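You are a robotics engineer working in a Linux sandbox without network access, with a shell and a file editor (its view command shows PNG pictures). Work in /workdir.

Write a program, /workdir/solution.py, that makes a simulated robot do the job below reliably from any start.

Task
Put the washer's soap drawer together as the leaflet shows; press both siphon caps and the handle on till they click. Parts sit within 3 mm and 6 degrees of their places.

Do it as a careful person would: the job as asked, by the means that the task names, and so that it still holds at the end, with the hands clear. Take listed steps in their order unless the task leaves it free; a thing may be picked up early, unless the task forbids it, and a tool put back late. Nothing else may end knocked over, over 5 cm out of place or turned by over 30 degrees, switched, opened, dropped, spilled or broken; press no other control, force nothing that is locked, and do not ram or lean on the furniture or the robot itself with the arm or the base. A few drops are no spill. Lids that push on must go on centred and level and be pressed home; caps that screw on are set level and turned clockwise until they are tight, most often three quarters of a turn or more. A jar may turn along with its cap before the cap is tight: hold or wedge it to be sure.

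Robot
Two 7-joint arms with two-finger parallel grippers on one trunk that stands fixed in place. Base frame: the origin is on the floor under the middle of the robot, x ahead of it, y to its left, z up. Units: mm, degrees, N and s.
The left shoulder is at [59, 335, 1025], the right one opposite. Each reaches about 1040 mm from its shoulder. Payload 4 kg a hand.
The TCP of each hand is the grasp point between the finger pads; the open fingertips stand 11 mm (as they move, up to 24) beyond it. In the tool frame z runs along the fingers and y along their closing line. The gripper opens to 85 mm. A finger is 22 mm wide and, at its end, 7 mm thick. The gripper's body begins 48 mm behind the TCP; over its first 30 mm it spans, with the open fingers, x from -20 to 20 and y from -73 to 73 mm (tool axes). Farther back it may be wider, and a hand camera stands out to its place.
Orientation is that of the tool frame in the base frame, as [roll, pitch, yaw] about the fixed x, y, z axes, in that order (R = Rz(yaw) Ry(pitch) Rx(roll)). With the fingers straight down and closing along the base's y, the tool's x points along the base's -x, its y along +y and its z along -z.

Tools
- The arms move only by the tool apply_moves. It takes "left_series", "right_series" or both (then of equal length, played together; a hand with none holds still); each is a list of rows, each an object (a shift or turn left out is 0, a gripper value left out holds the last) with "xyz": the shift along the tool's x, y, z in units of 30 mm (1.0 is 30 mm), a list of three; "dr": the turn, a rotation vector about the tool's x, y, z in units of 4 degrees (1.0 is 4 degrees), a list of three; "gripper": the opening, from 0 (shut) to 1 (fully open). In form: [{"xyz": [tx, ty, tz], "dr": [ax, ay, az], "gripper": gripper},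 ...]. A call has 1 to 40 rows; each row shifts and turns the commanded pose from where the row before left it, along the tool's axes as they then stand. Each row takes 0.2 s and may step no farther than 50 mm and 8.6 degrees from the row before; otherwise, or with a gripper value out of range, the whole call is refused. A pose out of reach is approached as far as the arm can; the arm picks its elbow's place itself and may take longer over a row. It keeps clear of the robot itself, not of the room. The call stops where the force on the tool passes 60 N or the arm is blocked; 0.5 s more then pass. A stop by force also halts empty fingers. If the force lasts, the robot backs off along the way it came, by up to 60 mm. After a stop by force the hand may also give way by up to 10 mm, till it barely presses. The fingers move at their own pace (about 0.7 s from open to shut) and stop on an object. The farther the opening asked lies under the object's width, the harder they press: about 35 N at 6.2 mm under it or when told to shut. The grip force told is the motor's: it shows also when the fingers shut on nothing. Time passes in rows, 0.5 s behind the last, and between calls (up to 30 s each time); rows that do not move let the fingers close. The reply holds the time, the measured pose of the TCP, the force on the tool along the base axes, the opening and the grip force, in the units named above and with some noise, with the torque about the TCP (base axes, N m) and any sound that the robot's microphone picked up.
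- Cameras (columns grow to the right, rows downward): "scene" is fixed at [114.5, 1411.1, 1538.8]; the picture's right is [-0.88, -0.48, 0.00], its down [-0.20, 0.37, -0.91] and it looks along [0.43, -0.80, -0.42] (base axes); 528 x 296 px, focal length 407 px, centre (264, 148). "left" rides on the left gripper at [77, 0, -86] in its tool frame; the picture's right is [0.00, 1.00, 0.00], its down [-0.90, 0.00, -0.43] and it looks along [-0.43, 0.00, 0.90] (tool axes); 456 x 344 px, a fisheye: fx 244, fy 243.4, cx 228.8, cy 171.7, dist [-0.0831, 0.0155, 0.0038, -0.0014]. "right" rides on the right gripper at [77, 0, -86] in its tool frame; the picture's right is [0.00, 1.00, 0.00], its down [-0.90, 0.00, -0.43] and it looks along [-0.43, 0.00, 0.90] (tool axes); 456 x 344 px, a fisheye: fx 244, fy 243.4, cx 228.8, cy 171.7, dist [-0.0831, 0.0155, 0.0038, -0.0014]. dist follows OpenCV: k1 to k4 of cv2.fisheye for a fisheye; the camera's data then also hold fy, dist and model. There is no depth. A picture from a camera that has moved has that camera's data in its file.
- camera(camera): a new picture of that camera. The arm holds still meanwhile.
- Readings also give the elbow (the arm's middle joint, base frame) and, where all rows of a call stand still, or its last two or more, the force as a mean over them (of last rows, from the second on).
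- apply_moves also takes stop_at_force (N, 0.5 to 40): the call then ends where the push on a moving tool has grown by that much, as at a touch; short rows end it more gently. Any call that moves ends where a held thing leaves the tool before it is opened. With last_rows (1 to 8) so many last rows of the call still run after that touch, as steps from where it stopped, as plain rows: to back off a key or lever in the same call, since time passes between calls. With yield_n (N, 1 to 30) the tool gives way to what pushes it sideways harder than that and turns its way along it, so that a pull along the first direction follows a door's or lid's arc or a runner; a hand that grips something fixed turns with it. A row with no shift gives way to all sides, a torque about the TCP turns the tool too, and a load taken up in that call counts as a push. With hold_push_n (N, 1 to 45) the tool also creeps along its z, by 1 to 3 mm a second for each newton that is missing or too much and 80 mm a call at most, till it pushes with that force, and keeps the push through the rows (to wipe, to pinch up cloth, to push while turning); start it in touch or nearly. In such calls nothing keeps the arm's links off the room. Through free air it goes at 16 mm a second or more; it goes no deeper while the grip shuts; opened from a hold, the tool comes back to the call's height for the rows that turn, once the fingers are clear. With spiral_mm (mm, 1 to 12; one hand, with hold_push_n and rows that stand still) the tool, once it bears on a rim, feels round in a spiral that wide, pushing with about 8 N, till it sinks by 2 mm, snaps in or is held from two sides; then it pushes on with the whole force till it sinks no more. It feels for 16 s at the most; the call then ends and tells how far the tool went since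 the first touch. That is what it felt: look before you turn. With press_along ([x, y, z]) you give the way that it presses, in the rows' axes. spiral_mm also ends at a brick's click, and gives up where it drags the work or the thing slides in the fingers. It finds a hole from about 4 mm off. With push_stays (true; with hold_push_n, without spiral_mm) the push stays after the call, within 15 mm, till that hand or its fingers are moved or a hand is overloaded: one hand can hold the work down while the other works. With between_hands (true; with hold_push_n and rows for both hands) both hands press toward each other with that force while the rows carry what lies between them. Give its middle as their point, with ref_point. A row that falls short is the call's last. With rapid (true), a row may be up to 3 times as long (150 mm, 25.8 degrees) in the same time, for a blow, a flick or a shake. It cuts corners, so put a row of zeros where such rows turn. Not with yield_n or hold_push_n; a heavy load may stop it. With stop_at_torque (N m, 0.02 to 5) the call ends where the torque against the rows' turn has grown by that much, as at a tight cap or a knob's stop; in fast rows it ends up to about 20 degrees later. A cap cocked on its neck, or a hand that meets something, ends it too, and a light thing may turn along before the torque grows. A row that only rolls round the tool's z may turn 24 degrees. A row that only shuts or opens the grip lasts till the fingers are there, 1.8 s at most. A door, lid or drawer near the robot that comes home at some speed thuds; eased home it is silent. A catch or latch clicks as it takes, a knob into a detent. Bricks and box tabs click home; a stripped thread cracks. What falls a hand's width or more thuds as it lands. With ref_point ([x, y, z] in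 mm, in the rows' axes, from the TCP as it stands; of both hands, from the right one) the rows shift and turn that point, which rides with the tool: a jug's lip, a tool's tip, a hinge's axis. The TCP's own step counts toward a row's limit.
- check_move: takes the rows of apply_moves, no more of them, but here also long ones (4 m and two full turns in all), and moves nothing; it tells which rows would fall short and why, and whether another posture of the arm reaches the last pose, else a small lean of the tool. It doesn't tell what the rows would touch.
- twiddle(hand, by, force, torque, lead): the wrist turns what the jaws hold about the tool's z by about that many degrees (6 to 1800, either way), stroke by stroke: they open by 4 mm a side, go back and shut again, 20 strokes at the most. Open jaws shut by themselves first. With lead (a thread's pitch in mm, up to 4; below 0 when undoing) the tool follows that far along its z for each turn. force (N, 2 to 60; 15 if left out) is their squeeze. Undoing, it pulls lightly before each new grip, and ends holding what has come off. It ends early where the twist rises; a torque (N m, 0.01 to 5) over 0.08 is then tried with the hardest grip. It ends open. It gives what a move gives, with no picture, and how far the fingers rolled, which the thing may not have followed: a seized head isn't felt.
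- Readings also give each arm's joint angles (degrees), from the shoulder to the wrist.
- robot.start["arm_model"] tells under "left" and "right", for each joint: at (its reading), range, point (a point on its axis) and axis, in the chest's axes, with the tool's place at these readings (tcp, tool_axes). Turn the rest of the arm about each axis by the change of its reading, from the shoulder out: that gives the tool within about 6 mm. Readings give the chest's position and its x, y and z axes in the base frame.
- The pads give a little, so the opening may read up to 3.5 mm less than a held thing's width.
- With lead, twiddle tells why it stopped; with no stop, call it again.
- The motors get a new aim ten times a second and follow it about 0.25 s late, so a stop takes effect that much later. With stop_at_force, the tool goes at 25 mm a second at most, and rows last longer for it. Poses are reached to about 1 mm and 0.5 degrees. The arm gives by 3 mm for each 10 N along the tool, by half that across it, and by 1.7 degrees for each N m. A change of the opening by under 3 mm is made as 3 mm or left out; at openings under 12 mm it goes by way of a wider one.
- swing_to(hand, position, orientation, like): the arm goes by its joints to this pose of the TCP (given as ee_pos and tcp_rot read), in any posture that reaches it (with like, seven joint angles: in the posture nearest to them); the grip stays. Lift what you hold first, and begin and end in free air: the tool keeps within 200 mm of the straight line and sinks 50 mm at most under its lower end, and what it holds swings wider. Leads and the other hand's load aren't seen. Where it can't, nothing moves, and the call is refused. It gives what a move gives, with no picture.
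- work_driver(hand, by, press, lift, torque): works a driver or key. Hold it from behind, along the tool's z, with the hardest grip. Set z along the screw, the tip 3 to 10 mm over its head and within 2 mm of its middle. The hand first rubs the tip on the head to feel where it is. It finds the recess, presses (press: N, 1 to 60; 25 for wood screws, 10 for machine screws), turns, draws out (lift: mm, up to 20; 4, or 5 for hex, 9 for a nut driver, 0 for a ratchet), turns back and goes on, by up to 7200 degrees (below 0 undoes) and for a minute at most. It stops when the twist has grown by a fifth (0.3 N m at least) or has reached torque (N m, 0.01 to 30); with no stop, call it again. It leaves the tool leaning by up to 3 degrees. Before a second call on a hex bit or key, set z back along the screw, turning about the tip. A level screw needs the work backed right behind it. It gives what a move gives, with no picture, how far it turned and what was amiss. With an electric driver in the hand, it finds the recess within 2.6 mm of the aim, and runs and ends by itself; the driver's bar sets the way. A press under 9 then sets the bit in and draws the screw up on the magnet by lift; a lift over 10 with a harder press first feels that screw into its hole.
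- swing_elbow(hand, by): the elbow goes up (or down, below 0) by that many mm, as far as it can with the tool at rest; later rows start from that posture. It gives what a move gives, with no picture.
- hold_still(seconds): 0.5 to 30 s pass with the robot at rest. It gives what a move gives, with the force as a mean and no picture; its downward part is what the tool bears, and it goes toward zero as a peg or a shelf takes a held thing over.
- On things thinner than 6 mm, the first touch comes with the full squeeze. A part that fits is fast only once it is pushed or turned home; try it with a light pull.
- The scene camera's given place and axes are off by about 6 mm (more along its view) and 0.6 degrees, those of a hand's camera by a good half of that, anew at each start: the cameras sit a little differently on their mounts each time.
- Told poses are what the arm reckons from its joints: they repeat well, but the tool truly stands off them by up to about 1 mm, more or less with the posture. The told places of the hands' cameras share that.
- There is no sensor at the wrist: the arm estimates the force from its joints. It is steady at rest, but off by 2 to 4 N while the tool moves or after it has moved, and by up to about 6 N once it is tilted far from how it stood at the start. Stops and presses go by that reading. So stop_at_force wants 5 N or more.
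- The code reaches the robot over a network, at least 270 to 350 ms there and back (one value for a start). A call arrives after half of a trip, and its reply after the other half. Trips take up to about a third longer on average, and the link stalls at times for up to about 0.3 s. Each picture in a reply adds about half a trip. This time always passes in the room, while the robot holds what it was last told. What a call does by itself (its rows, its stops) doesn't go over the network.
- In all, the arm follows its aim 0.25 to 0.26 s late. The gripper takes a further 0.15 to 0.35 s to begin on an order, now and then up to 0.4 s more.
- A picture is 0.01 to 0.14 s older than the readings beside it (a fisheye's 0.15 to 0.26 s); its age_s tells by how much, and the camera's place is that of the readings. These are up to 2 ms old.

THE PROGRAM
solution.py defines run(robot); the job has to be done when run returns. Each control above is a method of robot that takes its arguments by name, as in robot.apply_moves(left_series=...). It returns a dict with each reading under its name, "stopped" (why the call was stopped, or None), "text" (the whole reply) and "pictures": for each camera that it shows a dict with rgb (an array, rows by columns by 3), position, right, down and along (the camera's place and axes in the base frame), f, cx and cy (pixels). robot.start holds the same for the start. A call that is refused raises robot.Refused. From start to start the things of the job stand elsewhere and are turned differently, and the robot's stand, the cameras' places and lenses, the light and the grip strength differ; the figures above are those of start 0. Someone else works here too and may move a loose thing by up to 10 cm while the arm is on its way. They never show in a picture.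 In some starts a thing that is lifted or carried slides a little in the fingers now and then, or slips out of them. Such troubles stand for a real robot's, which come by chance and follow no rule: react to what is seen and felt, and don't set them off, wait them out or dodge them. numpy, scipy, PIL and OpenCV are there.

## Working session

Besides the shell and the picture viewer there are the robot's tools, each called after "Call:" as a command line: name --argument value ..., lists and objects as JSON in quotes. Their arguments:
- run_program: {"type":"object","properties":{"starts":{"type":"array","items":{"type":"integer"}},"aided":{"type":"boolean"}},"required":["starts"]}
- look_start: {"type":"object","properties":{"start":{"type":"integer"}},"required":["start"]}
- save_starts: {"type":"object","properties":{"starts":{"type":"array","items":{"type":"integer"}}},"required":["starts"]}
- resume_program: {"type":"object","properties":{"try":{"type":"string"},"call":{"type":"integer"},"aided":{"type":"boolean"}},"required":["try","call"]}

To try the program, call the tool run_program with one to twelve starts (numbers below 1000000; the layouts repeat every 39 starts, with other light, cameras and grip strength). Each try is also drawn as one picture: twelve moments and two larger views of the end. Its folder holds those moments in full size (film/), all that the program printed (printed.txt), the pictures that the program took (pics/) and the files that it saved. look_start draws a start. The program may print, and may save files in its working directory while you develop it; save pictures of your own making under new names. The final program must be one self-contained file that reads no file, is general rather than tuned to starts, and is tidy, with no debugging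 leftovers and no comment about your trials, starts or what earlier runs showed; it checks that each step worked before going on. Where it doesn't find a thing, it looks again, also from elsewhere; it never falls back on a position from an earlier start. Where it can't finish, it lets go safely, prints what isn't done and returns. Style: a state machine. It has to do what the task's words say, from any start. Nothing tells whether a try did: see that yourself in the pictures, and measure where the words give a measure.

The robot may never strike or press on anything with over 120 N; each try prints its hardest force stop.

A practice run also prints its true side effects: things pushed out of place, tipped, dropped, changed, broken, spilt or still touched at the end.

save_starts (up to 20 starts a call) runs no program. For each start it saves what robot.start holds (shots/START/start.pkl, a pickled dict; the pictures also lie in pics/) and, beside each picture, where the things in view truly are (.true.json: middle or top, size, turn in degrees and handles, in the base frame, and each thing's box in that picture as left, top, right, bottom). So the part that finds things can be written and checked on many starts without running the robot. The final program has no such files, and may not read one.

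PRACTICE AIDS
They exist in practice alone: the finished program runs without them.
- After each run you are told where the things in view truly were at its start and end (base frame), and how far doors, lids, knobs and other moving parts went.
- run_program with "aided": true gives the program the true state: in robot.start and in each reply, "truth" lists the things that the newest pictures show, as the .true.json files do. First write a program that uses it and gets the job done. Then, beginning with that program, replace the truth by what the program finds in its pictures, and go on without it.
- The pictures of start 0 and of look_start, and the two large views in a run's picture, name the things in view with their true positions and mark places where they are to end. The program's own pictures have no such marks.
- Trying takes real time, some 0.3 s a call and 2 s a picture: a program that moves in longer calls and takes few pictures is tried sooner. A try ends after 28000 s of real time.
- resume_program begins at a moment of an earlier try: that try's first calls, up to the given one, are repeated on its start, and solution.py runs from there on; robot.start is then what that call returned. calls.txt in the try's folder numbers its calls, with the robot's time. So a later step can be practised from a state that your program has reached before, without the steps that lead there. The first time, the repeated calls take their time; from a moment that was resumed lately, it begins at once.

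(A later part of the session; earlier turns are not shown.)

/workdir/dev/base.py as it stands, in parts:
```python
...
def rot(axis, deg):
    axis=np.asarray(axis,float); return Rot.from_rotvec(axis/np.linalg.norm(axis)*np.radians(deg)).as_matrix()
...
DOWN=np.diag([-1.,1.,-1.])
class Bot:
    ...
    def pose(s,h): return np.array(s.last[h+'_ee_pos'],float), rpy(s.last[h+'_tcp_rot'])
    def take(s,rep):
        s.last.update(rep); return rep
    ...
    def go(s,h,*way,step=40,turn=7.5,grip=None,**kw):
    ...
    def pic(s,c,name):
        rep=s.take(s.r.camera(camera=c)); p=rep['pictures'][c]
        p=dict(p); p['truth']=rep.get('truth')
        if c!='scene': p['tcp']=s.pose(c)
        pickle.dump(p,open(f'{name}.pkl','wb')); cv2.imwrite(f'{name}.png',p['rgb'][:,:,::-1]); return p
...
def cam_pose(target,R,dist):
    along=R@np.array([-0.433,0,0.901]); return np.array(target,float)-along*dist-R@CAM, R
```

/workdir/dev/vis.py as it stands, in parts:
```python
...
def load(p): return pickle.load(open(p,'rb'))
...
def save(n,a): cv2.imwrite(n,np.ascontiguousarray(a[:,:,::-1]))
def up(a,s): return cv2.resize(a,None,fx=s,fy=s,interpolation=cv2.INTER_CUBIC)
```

View /workdir/tmp/l0.png

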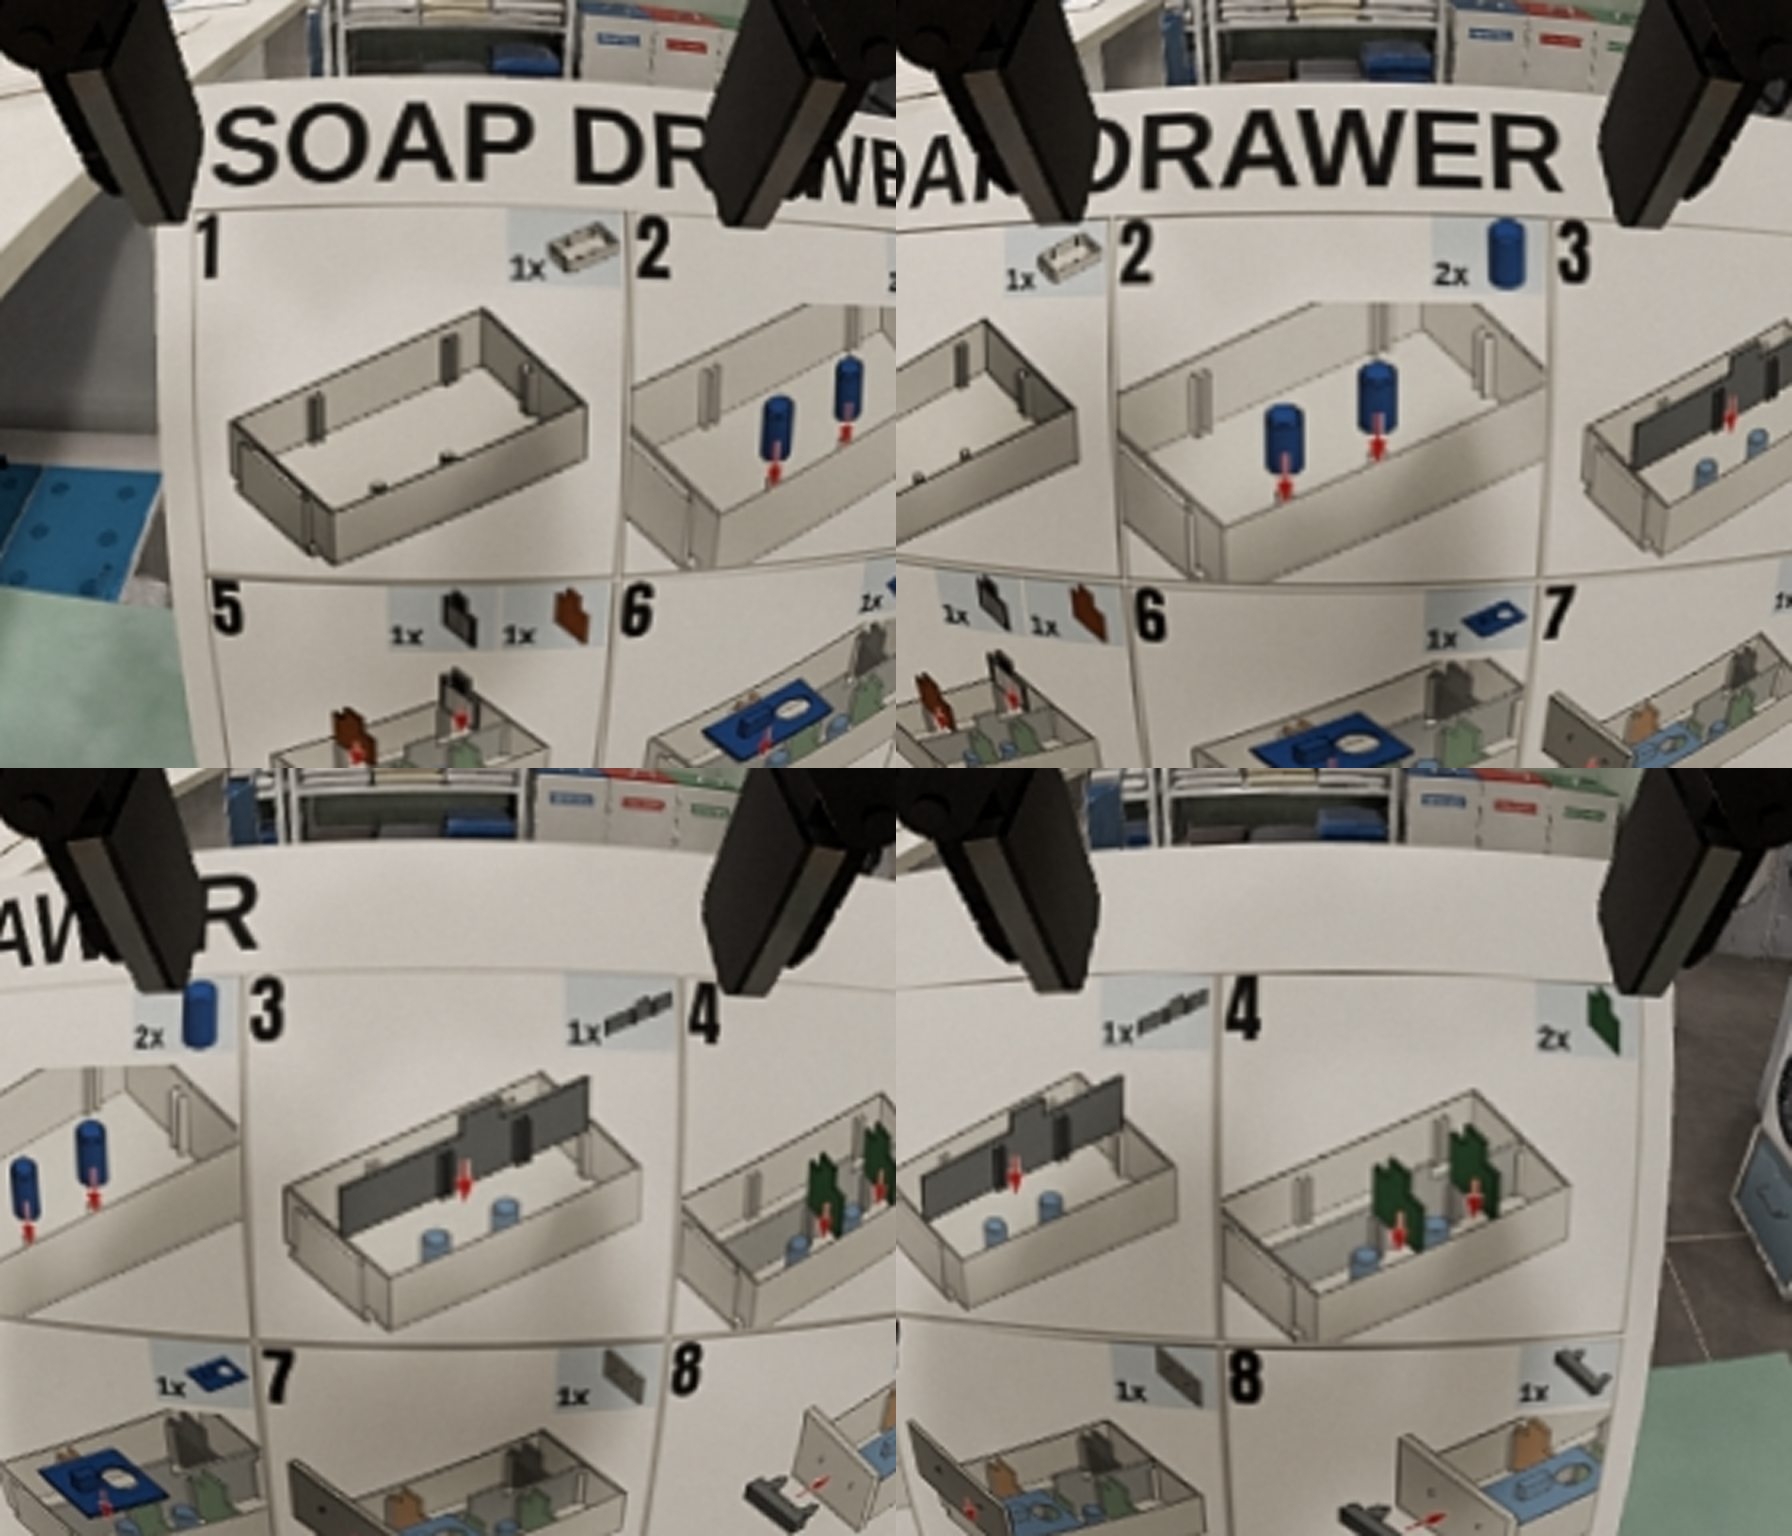

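View /workdir/tmp/l1.png

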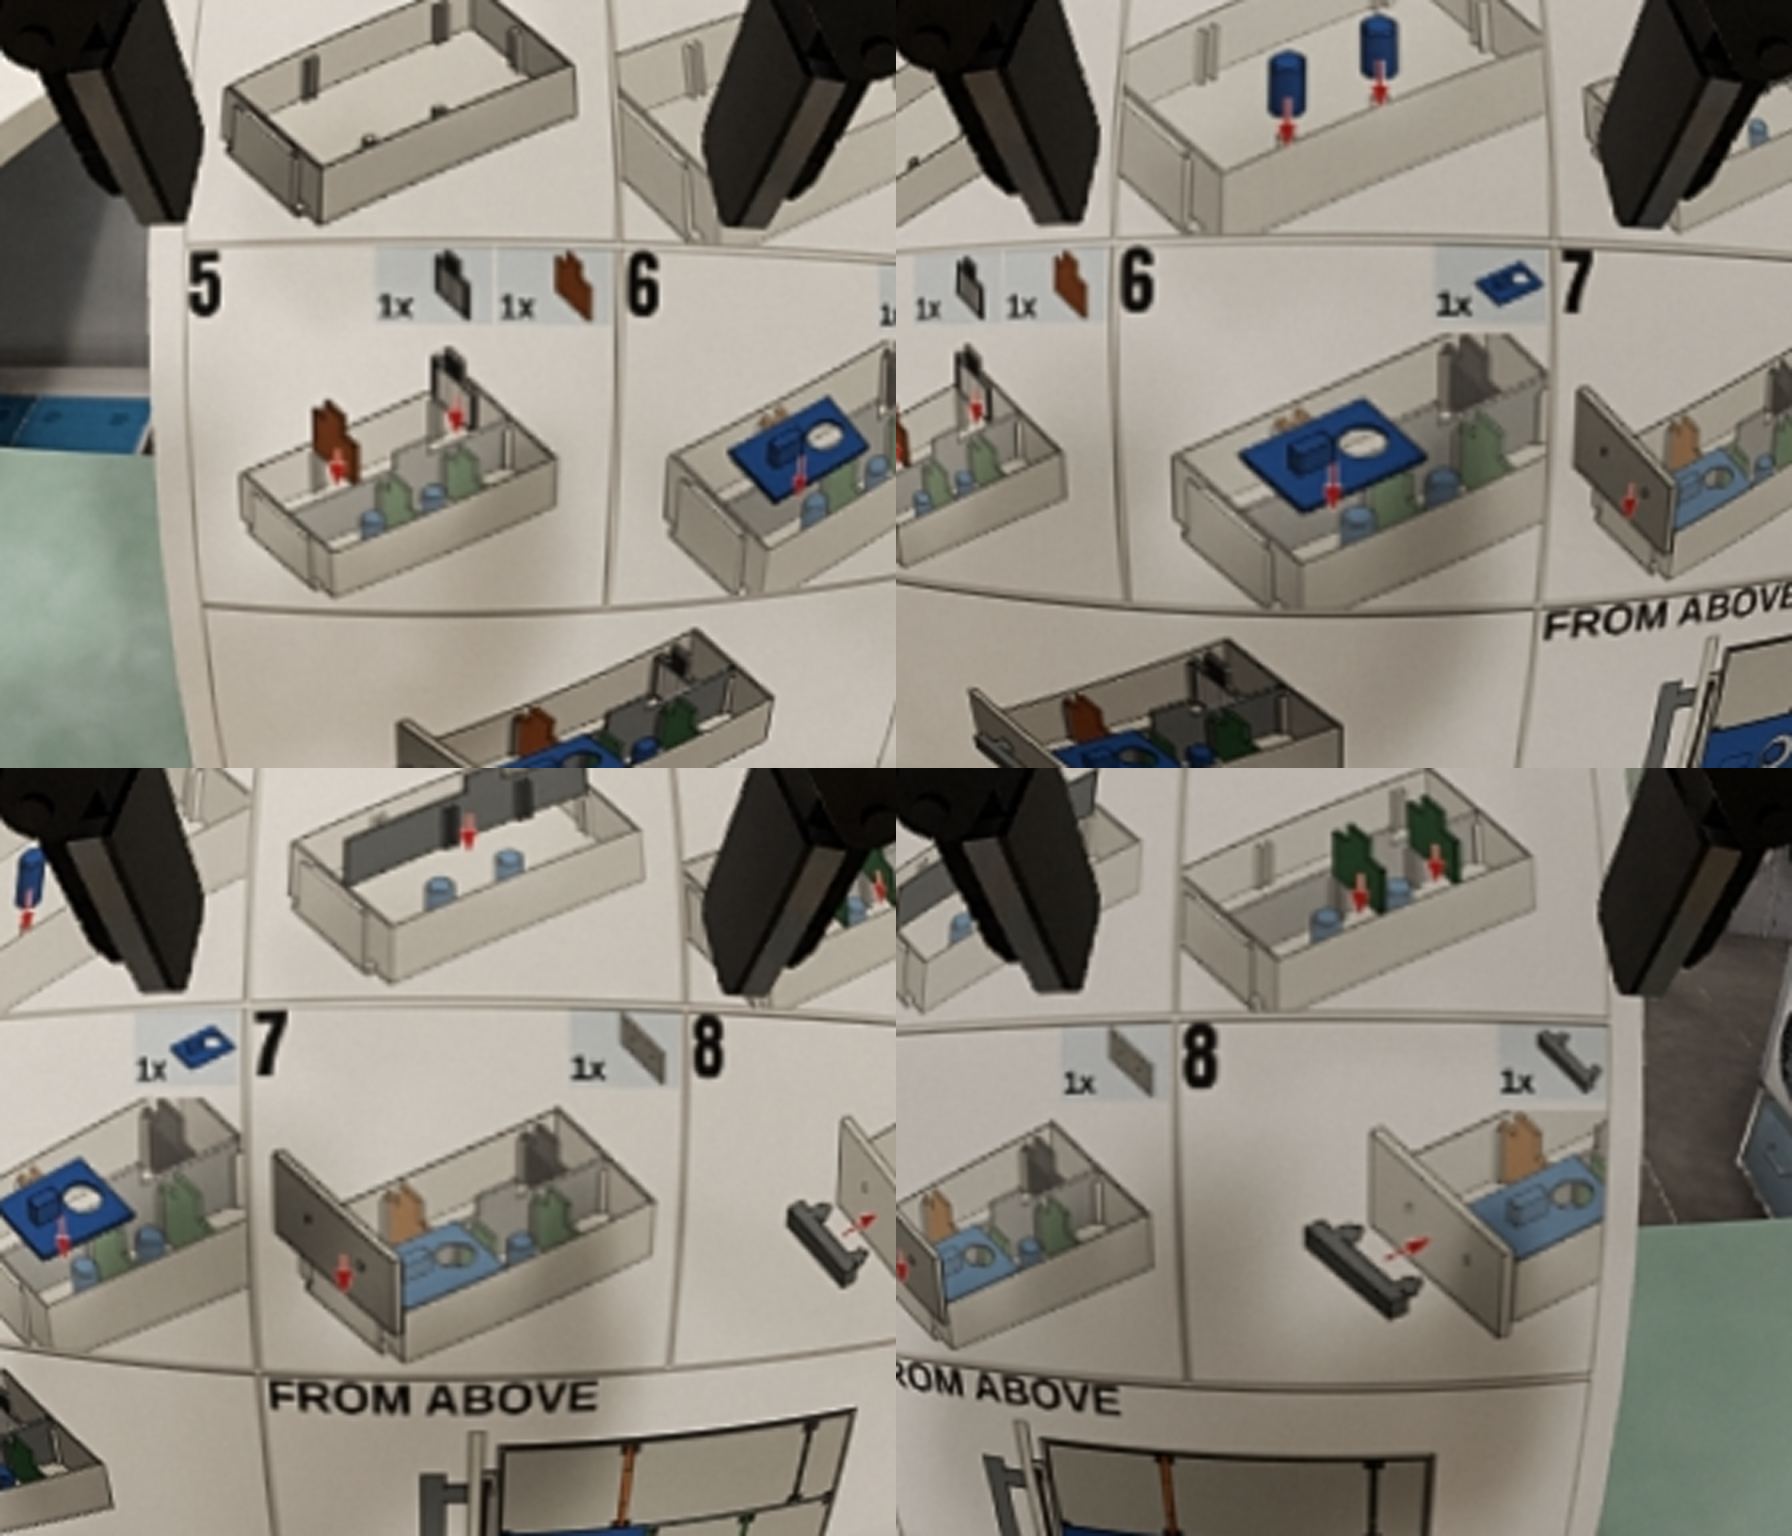

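View /workdir/tmp/l2.png

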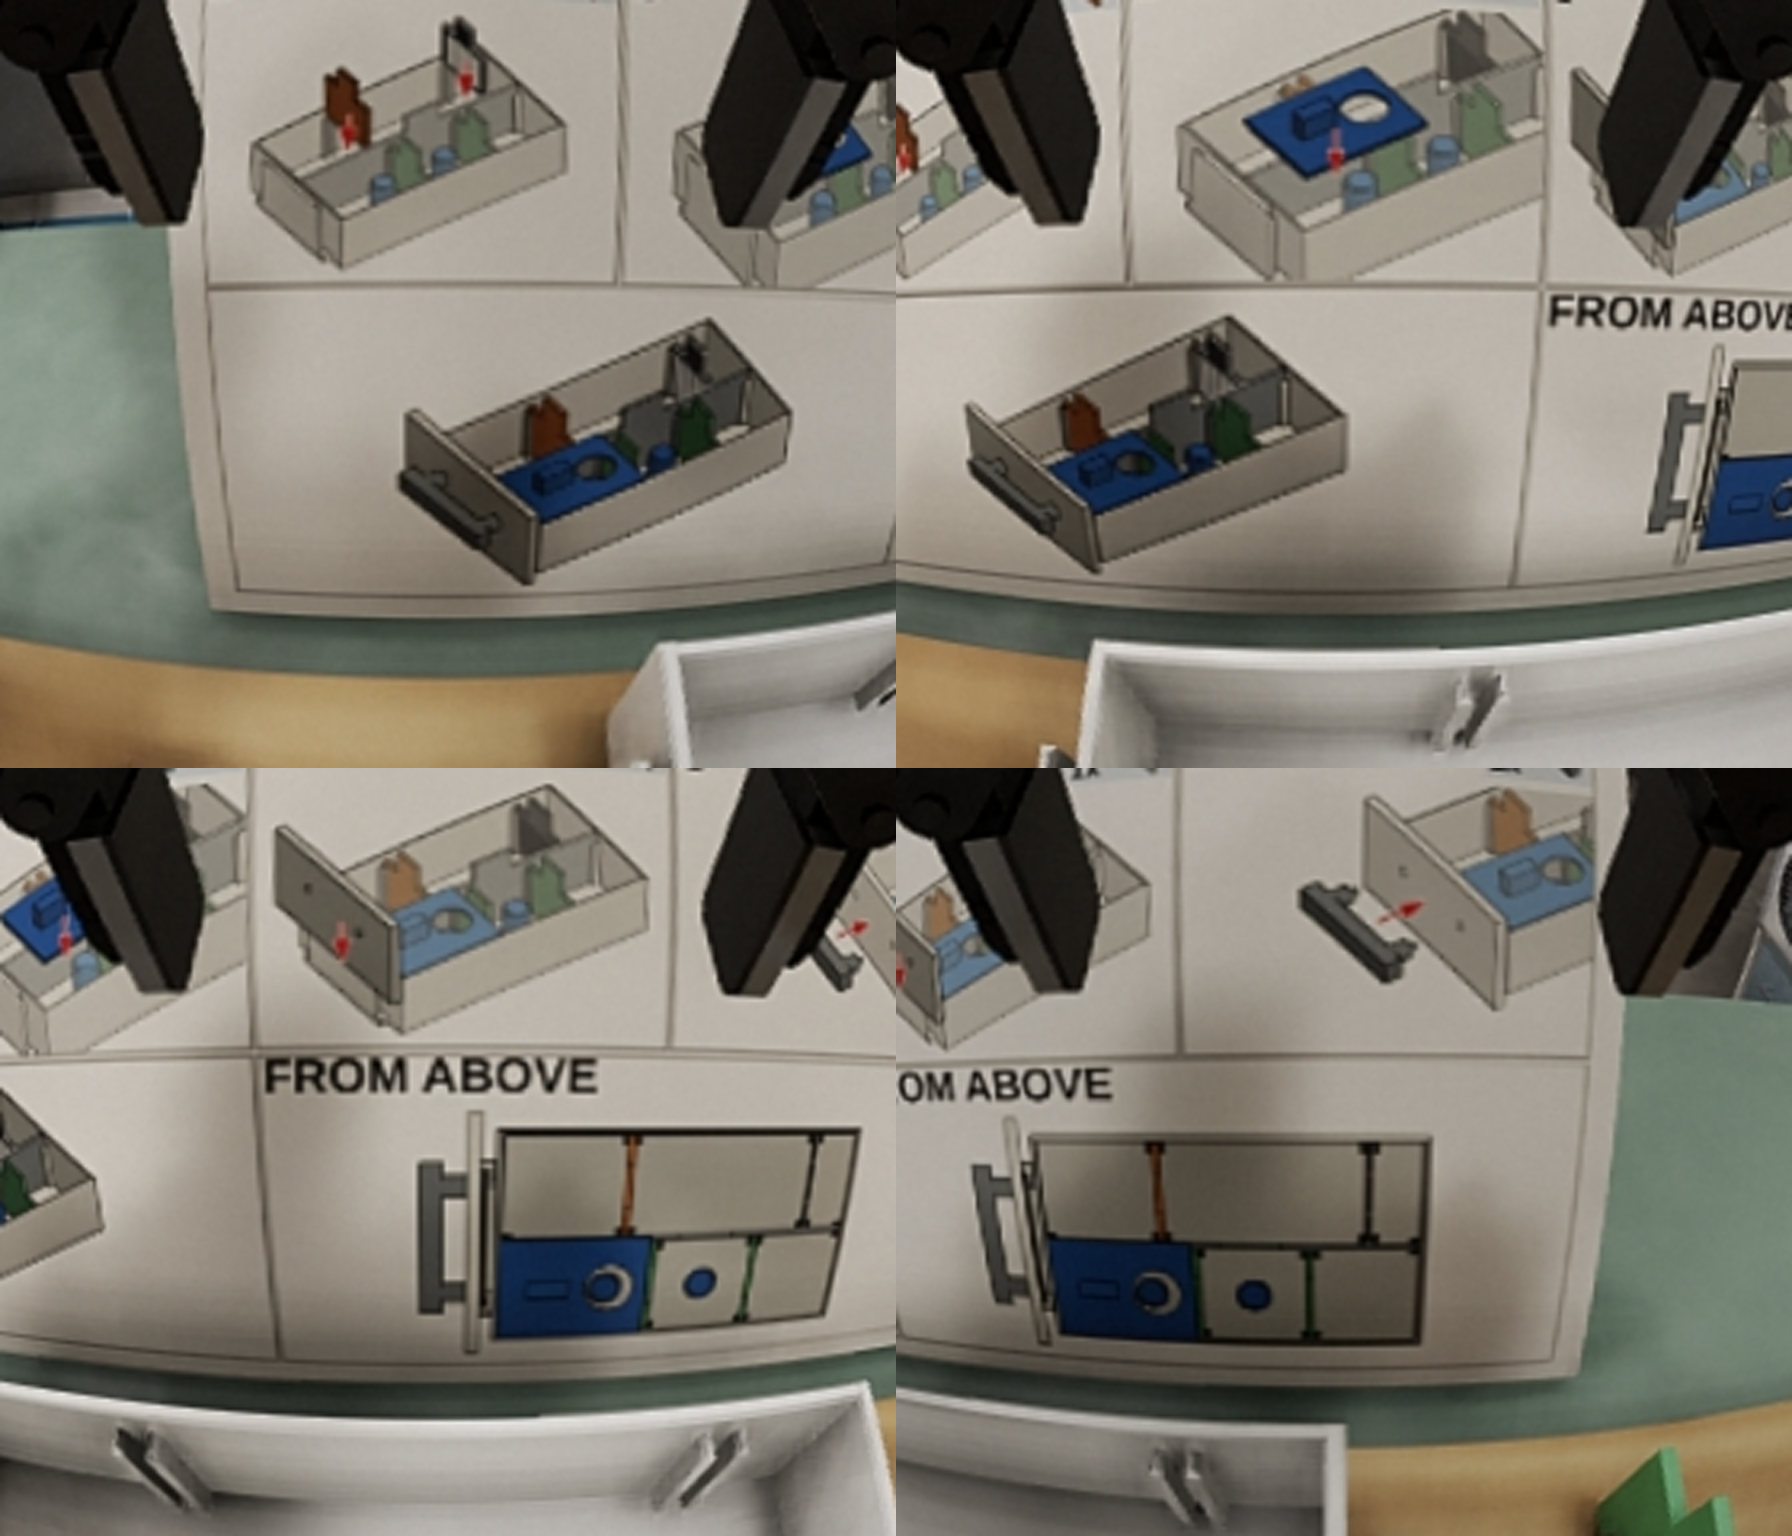

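```bash
cd /workdir; cat > dev/e2.py <<'EOF'
def run(robot):
    b=Bot(robot)
    T={t['name']:t for t in robot.start['truth']}
    B=np.array(T['soap drawer job board']['centre']); B[2]=0
    p,R0=b.pose('right'); b.go('right',(p+[-100,-250,50],R0))
    def look(name,t,yaw,tilt,d,h='left'):
        R=rot(Z,yaw)@rot(Y,25.6-tilt)@DOWN
        p,R=cam_pose(B+t,R,d)
        print(name,end=' '); b.go(h,(p,R)); b.take(robot.hold_still(seconds=0.5)); b.pic(h,name)
    look('s_all',[55,-16,780],0,10,260)
    look('s_a',[55,80,806],0,0,150)
    look('s_b',[55,0,806],0,0,150)
    look('s_c',[55,-100,806],0,0,150)
    look('s_d',[90,-90,790],0,30,165)
    look('s_e',[90,30,790],0,30,165)
    look('s_f',[55,105,790],-90,35,170)
    look('s_g',[20,20,780],-90,25,175)
    look('s_h',[20,-60,780],-90,25,175)
    look('s_i',[55,-110,790],-90,35,170)
    look('s_j',[10,-20,790],-170,20,190)
    look('s_k',[55,105,800],-90,0,150)
    look('ld_a',[-100,-20,800],-90,15,190)
    look('ld_b',[-100,-20,790],0,55,175)
    look('ld_c',[-100,-20,815],0,0,150)
    look('ld_d',[-100,-20,790],-170,35,200)
    look('cap_a',[-51,-41,761],-90,0,200)
    look('fp_a',[50,300,825],0,0,150)
    look('fp_b',[50,300,800],-90,50,180)
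    look('h_a',[-30,228,760],-30,0,200)
    look('cov_a',[-95,226,760],0,0,160)
    look('cov_b',[-95,226,760],0,50,150)
    look('fp_c',[50,300,800],60,40,190)
    look('fp_d',[50,240,780],0,10,190)
    p,R0=b.pose('left'); b.go('left',(B+[-100,300,1050],DOWN))
    look('p_a',[35,-250,815],0,0,170,'right')
    look('p_b',[35,-290,790],90,50,190,'right')
    look('cap_b',[-60,-364,751],76,30,150,'right')
    look('cap_c',[-60,-364,751],0,0,150,'right')
    look('cap_d',[-60,-364,751],76,60,150,'right')
EOF
cat dev/base.py dev/e2.py > solution.py
```

```text
(no output)
```

Call:
run_program --starts '[4]' --aided true

```text
start 4: the program ran to its end; ended at 125 s after 89 calls; force stops 1, the hardest at 66 N; side effects: none; picture: runs/004_start4/film.png
truly, at the start (base frame, mm): long divider middle [428.0, 30.0, 785.0], turned -90.0 degrees; short divider middle [613.0, -160.0, 784.0], turned -90.0 degrees; gel flap middle [613.0, -240.0, 784.0], turned -90.0 degrees; sieve middle [513.0, -160.0, 784.0], turned -90.0 degrees; short divider middle [513.0, -240.0, 784.0], turned -90.0 degrees; softener cover middle [433.0, 276.0, 763.0], turned -90.0 degrees; front panel middle [578.0, 350.0, 790.0], turned 180.0 degrees; siphon cap middle [477.0, 9.0, 761.0], turned 36.0 degrees; siphon cap middle [468.0, -314.0, 751.0], turned -104.0 degrees; drawer handle middle [498.0, 278.0, 758.0], turned -91.0 degrees; soap drawer shell middle [583.0, 34.0, 778.0], turned -90.0 degrees; soap drawer job board middle [528.0, 50.0, 752.0], turned -90.0 degrees; soap drawer leaflet middle [785.0, 50.0, 873.0], turned -90.0 degrees
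truly, at the end (base frame, mm): long divider middle [428.0, 30.0, 785.0], turned -90.0 degrees; short divider middle [613.0, -160.0, 784.0], turned -90.0 degrees; gel flap middle [613.0, -240.0, 784.0], turned -90.0 degrees; sieve middle [513.0, -160.0, 784.0], turned -90.0 degrees; short divider middle [512.0, -239.0, 784.0], turned -90.0 degrees; softener cover middle [433.0, 276.0, 763.0], turned -90.0 degrees; front panel middle [578.0, 350.0, 790.0], turned 180.0 degrees; siphon cap middle [477.0, 9.0, 761.0], turned 36.0 degrees; siphon cap middle [468.0, -314.0, 751.0], turned -104.0 degrees; drawer handle middle [498.0, 278.0, 758.0], turned -91.0 degrees; cone holder middle [578.0, -250.0, 479.0], turned -90.0 degrees; soap drawer job board middle [528.0, 50.0, 752.0], turned -90.0 degrees; soap drawer shell middle [583.0, 34.0, 778.0], turned -90.0 degrees
 29.5 875.3] err [ 56.6 105.7 -21. ] [-13.3   7.6 106.5] F [-0.6, -0.5, -0.2] open 85.1 None [] t 39.2
s_k go left [583.  122.9 839.1] err [ 8.  13.1 14.1] [-32.7  -7.1  26.3] F [-0.8, 0.3, 0.1] open 85.1 None [] t 42.1
ld_a go left [428.   19.5 884.7] err [ 0.2 -0.3 -0.1] [ 0.3 -0.2  0.1] F [-1.2, -1.1, 0.0] open 85.1 None [] t 46.0
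ld_b go left [393.9  30.  853. ] err [ 0.9 -0.3  0.6] [0.1 0.3 0. ] F [-0.5, 0.0, 0.3] open 85.1 None [] t 51.4
ld_c go left [460.1  30.  854.1] err [-0.7  0.1 -0.1] [-0.5  0.  -0.1] F [-0.9, -0.4, 0.2] open 85.1 None [] t 55.7
ld_d go left [452.5  34.3 881.4] err [  2.   -2.2 -15. ] [27.8  2.3 88.6] F [-1.2, -1.6, 0.4] open 85.1 None [] t 60.6
cap_a go left [477.  -23.  850.1] err [-22.1  53.1  15.3] [-16.1  13.   14.5] F [-0.7, -0.1, -0.4] open 85.1 None [] t 63.5
fp_a go left [610.1 350.  864.1] err [ 0.3 -0.5  0.1] [-0.1 -0.1  0. ] F [-1.2, -0.6, -0.9] open 85.1 None [] t 69.2
fp_b go left [578.  382.3 869. ] err [ 17.4 -20.8  -3.5] [23.7 23.8 51.3] F [-0.5, -0.4, -0.9] open 85.1 None [] t 73.4
h_a go left [525.8 262.  849.1] err [-0.2  1.2 -1.1] [-0.  -0.2 -0.1] F [0.1, -0.7, -0.1] open 85.1 None [] t 77.7
cov_a go left [465.1 276.  809.1] err [-0.4 -0.1  0.7] [0.3 0.3 0.2] F [-1.9, -0.2, -0.5] open 85.1 None [] t 81.4
cov_b go left [423.7 276.  809.7] err [ 0.3 -0.9  0.4] [-0.3 -0.2  0.1] F [0.2, -0.7, 0.2] open 85.1 None [] t 85.5
fp_c go left [564.9 327.2 881.2] err [-0.5 -0.1  0.9] [ 0.1  0.2 -0.1] F [-0.9, -0.4, 0.1] open 85.1 None [] t 90.0
fp_d go left [595.8 290.  863.5] err [ 0.5 -0.4 -0.3] [-0.5  0.1  0. ] F [-1.6, -0.8, -0.4] open 85.1 None [] t 94.5
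go left [ 428.  350. 1050.] err [ 0.3 -1.2 -0.2] [ 0.3 -0.1  0. ] F [-0.1, -0.3, -0.3] open 85.1 None [] t 99.4
p_a go right [ 595.1 -200.   874.1] err [-0.5 -1.2  1.2] [ 0.1 -0.1  0.3] F [1.1, 1.7, -1.0] open 85.1 None [] t 103.2
p_b go right [ 563.  -280.   865.4] err [12.6 34.   2.8] [-16.1  16.1 -34.6] F [0.2, 0.5, -0.5] open 85.1 None [] t 108.8
cap_b go right [ 470.  -306.   800.9] err [86.7 50.1 56. ] [  3.7   7.8 -19.5] F [0.1, 0.6, -0.6] open 85.1 None [] t 111.7
cap_c go right [ 500.1 -314.   790.1] err [ 9.4 13.  39.1] [ 6.1 -2.1  0.6] F [0.8, 0.2, 4.4] open 86.1 stopped in row 9 (right hand): the force on the tool passed its limit at 66 N (the readings are from after the stop); the commanded pose is now the measured one [] t 117.0
cap_d go right [ 463.7 -331.3  798.4] err [11.5  8.   4.8] [ -9.7  13.8 -17.5] F [-0.4, 0.9, 0.0] open 85.1 None [] t 122.5
```

```bash
cd /workdir/dev; head -c 1500 ../runs/004_start4/printed.txt; cat > sheet.py <<'EOF'
import sys
from vis import *
def sheet(d,names,out,cols=2,s=2,crop=None):
    ims=[]
    for n in names:
        a=load(f'{d}/{n}.pkl')['rgb']
        if crop: a=a[crop[1]:crop[3],crop[0]:crop[2]]
        a=up(a,s).copy(); cv2.putText(a,n,(5,20),0,0.7,(255,255,0),2); ims.append(a)
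    while len(ims)%cols: ims.append(ims[0]*0)
    save(out,np.vstack([np.hstack(ims[i:i+cols]) for i in range(0,len(ims),cols)]))
if __name__=='__main__':
    sheet(sys.argv[1],sys.argv[3:],sys.argv[2])
EOF
python3 sheet.py ../runs/004_start4 ../tmp/a.png s_all s_a s_b s_c; python3 sheet.py ../runs/004_start4 ../tmp/b.png s_d s_e s_f s_g;  python3 sheet.py ../runs/004_start4 ../tmp/c.png ld_a ld_b ld_c cap_a
```

```text
go right [ 387.5 -491.4 1057.9] err [ 0.4  0.6 -0.1] [ 0.  -0.1 -0. ] F [-0.6, -0.7, 0.7] open 85.1 None [] t 2.8
s_all go left [588.6  34.  932.4] err [ 0.4 -0.3  0.6] [ 0.1  0.1 -0. ] F [0.5, -0.6, -0.7] open 85.1 None [] t 4.9
s_a go left [615.1 130.  845.1] err [-0.6  0.4 -0.1] [-0.2  0.1 -0. ] F [-1.2, -1.9, -0.4] open 85.1 None [] t 8.5
s_b go left [615.1  50.  845.1] err [-0.8 42.2 -0.6] [-0.1 -0.2  0. ] F [-1.0, -0.5, -0.6] open 85.1 None [] t 11.7
s_c go left [615.1 -50.  845.1] err [ -2.1 138.4  -0.7] [-0.1 -0.2  0.1] F [-1.0, -1.5, -0.5] open 85.1 None [] t 14.7
s_d go left [618.7 -40.  852.9] err [ 0.9 -0.1 -0.5] [ 0.1 -0.   0. ] F [-1.1, 0.4, -1.5] open 85.1 None [] t 18.5
s_e go left [618.7  80.  852.9] err [-1.  -0.3  0.9] [ 0.   0.1 -0.1] F [-0.9, -1.8, 0.7] open 85.1 None [] t 22.1
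s_f go left [583.  162.6 856.8] err [ 10.6 -24.1  -1.6] [ 1.1  0.9 27.4] F [-1.6, -0.2, 0.2] open 85.1 None [] t 27.6
s_g go left [548.   68.  851.7] err [44.9 70.   3.1] [-8.7 -1.5 27.4] F [-0.7, -0.3, 0.1] open 85.1 None [] t 30.5
s_h go left [548.  -12.  851.7] err [ 43.8 148.3   2.5] [-8.2 -1.3 27.4] F [-0.6, -0.2, -0.1] open 85.1 None [] t 33.4
s_i go left [583.  -52.4 856.8] err [  8.5 187.4  -2.5] [ 1.6  1.1 26.9] F [-0.6, -0.6, -0.2] open 85.1 None [] t 36.3
s_j go left [535.   29.5 875.3] err [ 56.6 105.7 -21. ] [-13.3   7.6 106.5] F [-0.6, -0.5, -0.2] open 85.1 None [] t 39.2
s_k go left [583.  122.9 839.1] err [ 8.  13.1 14.1] [-32.7  -7.1  26.3] F [-0.8, 0.3, 0.1] open 
```

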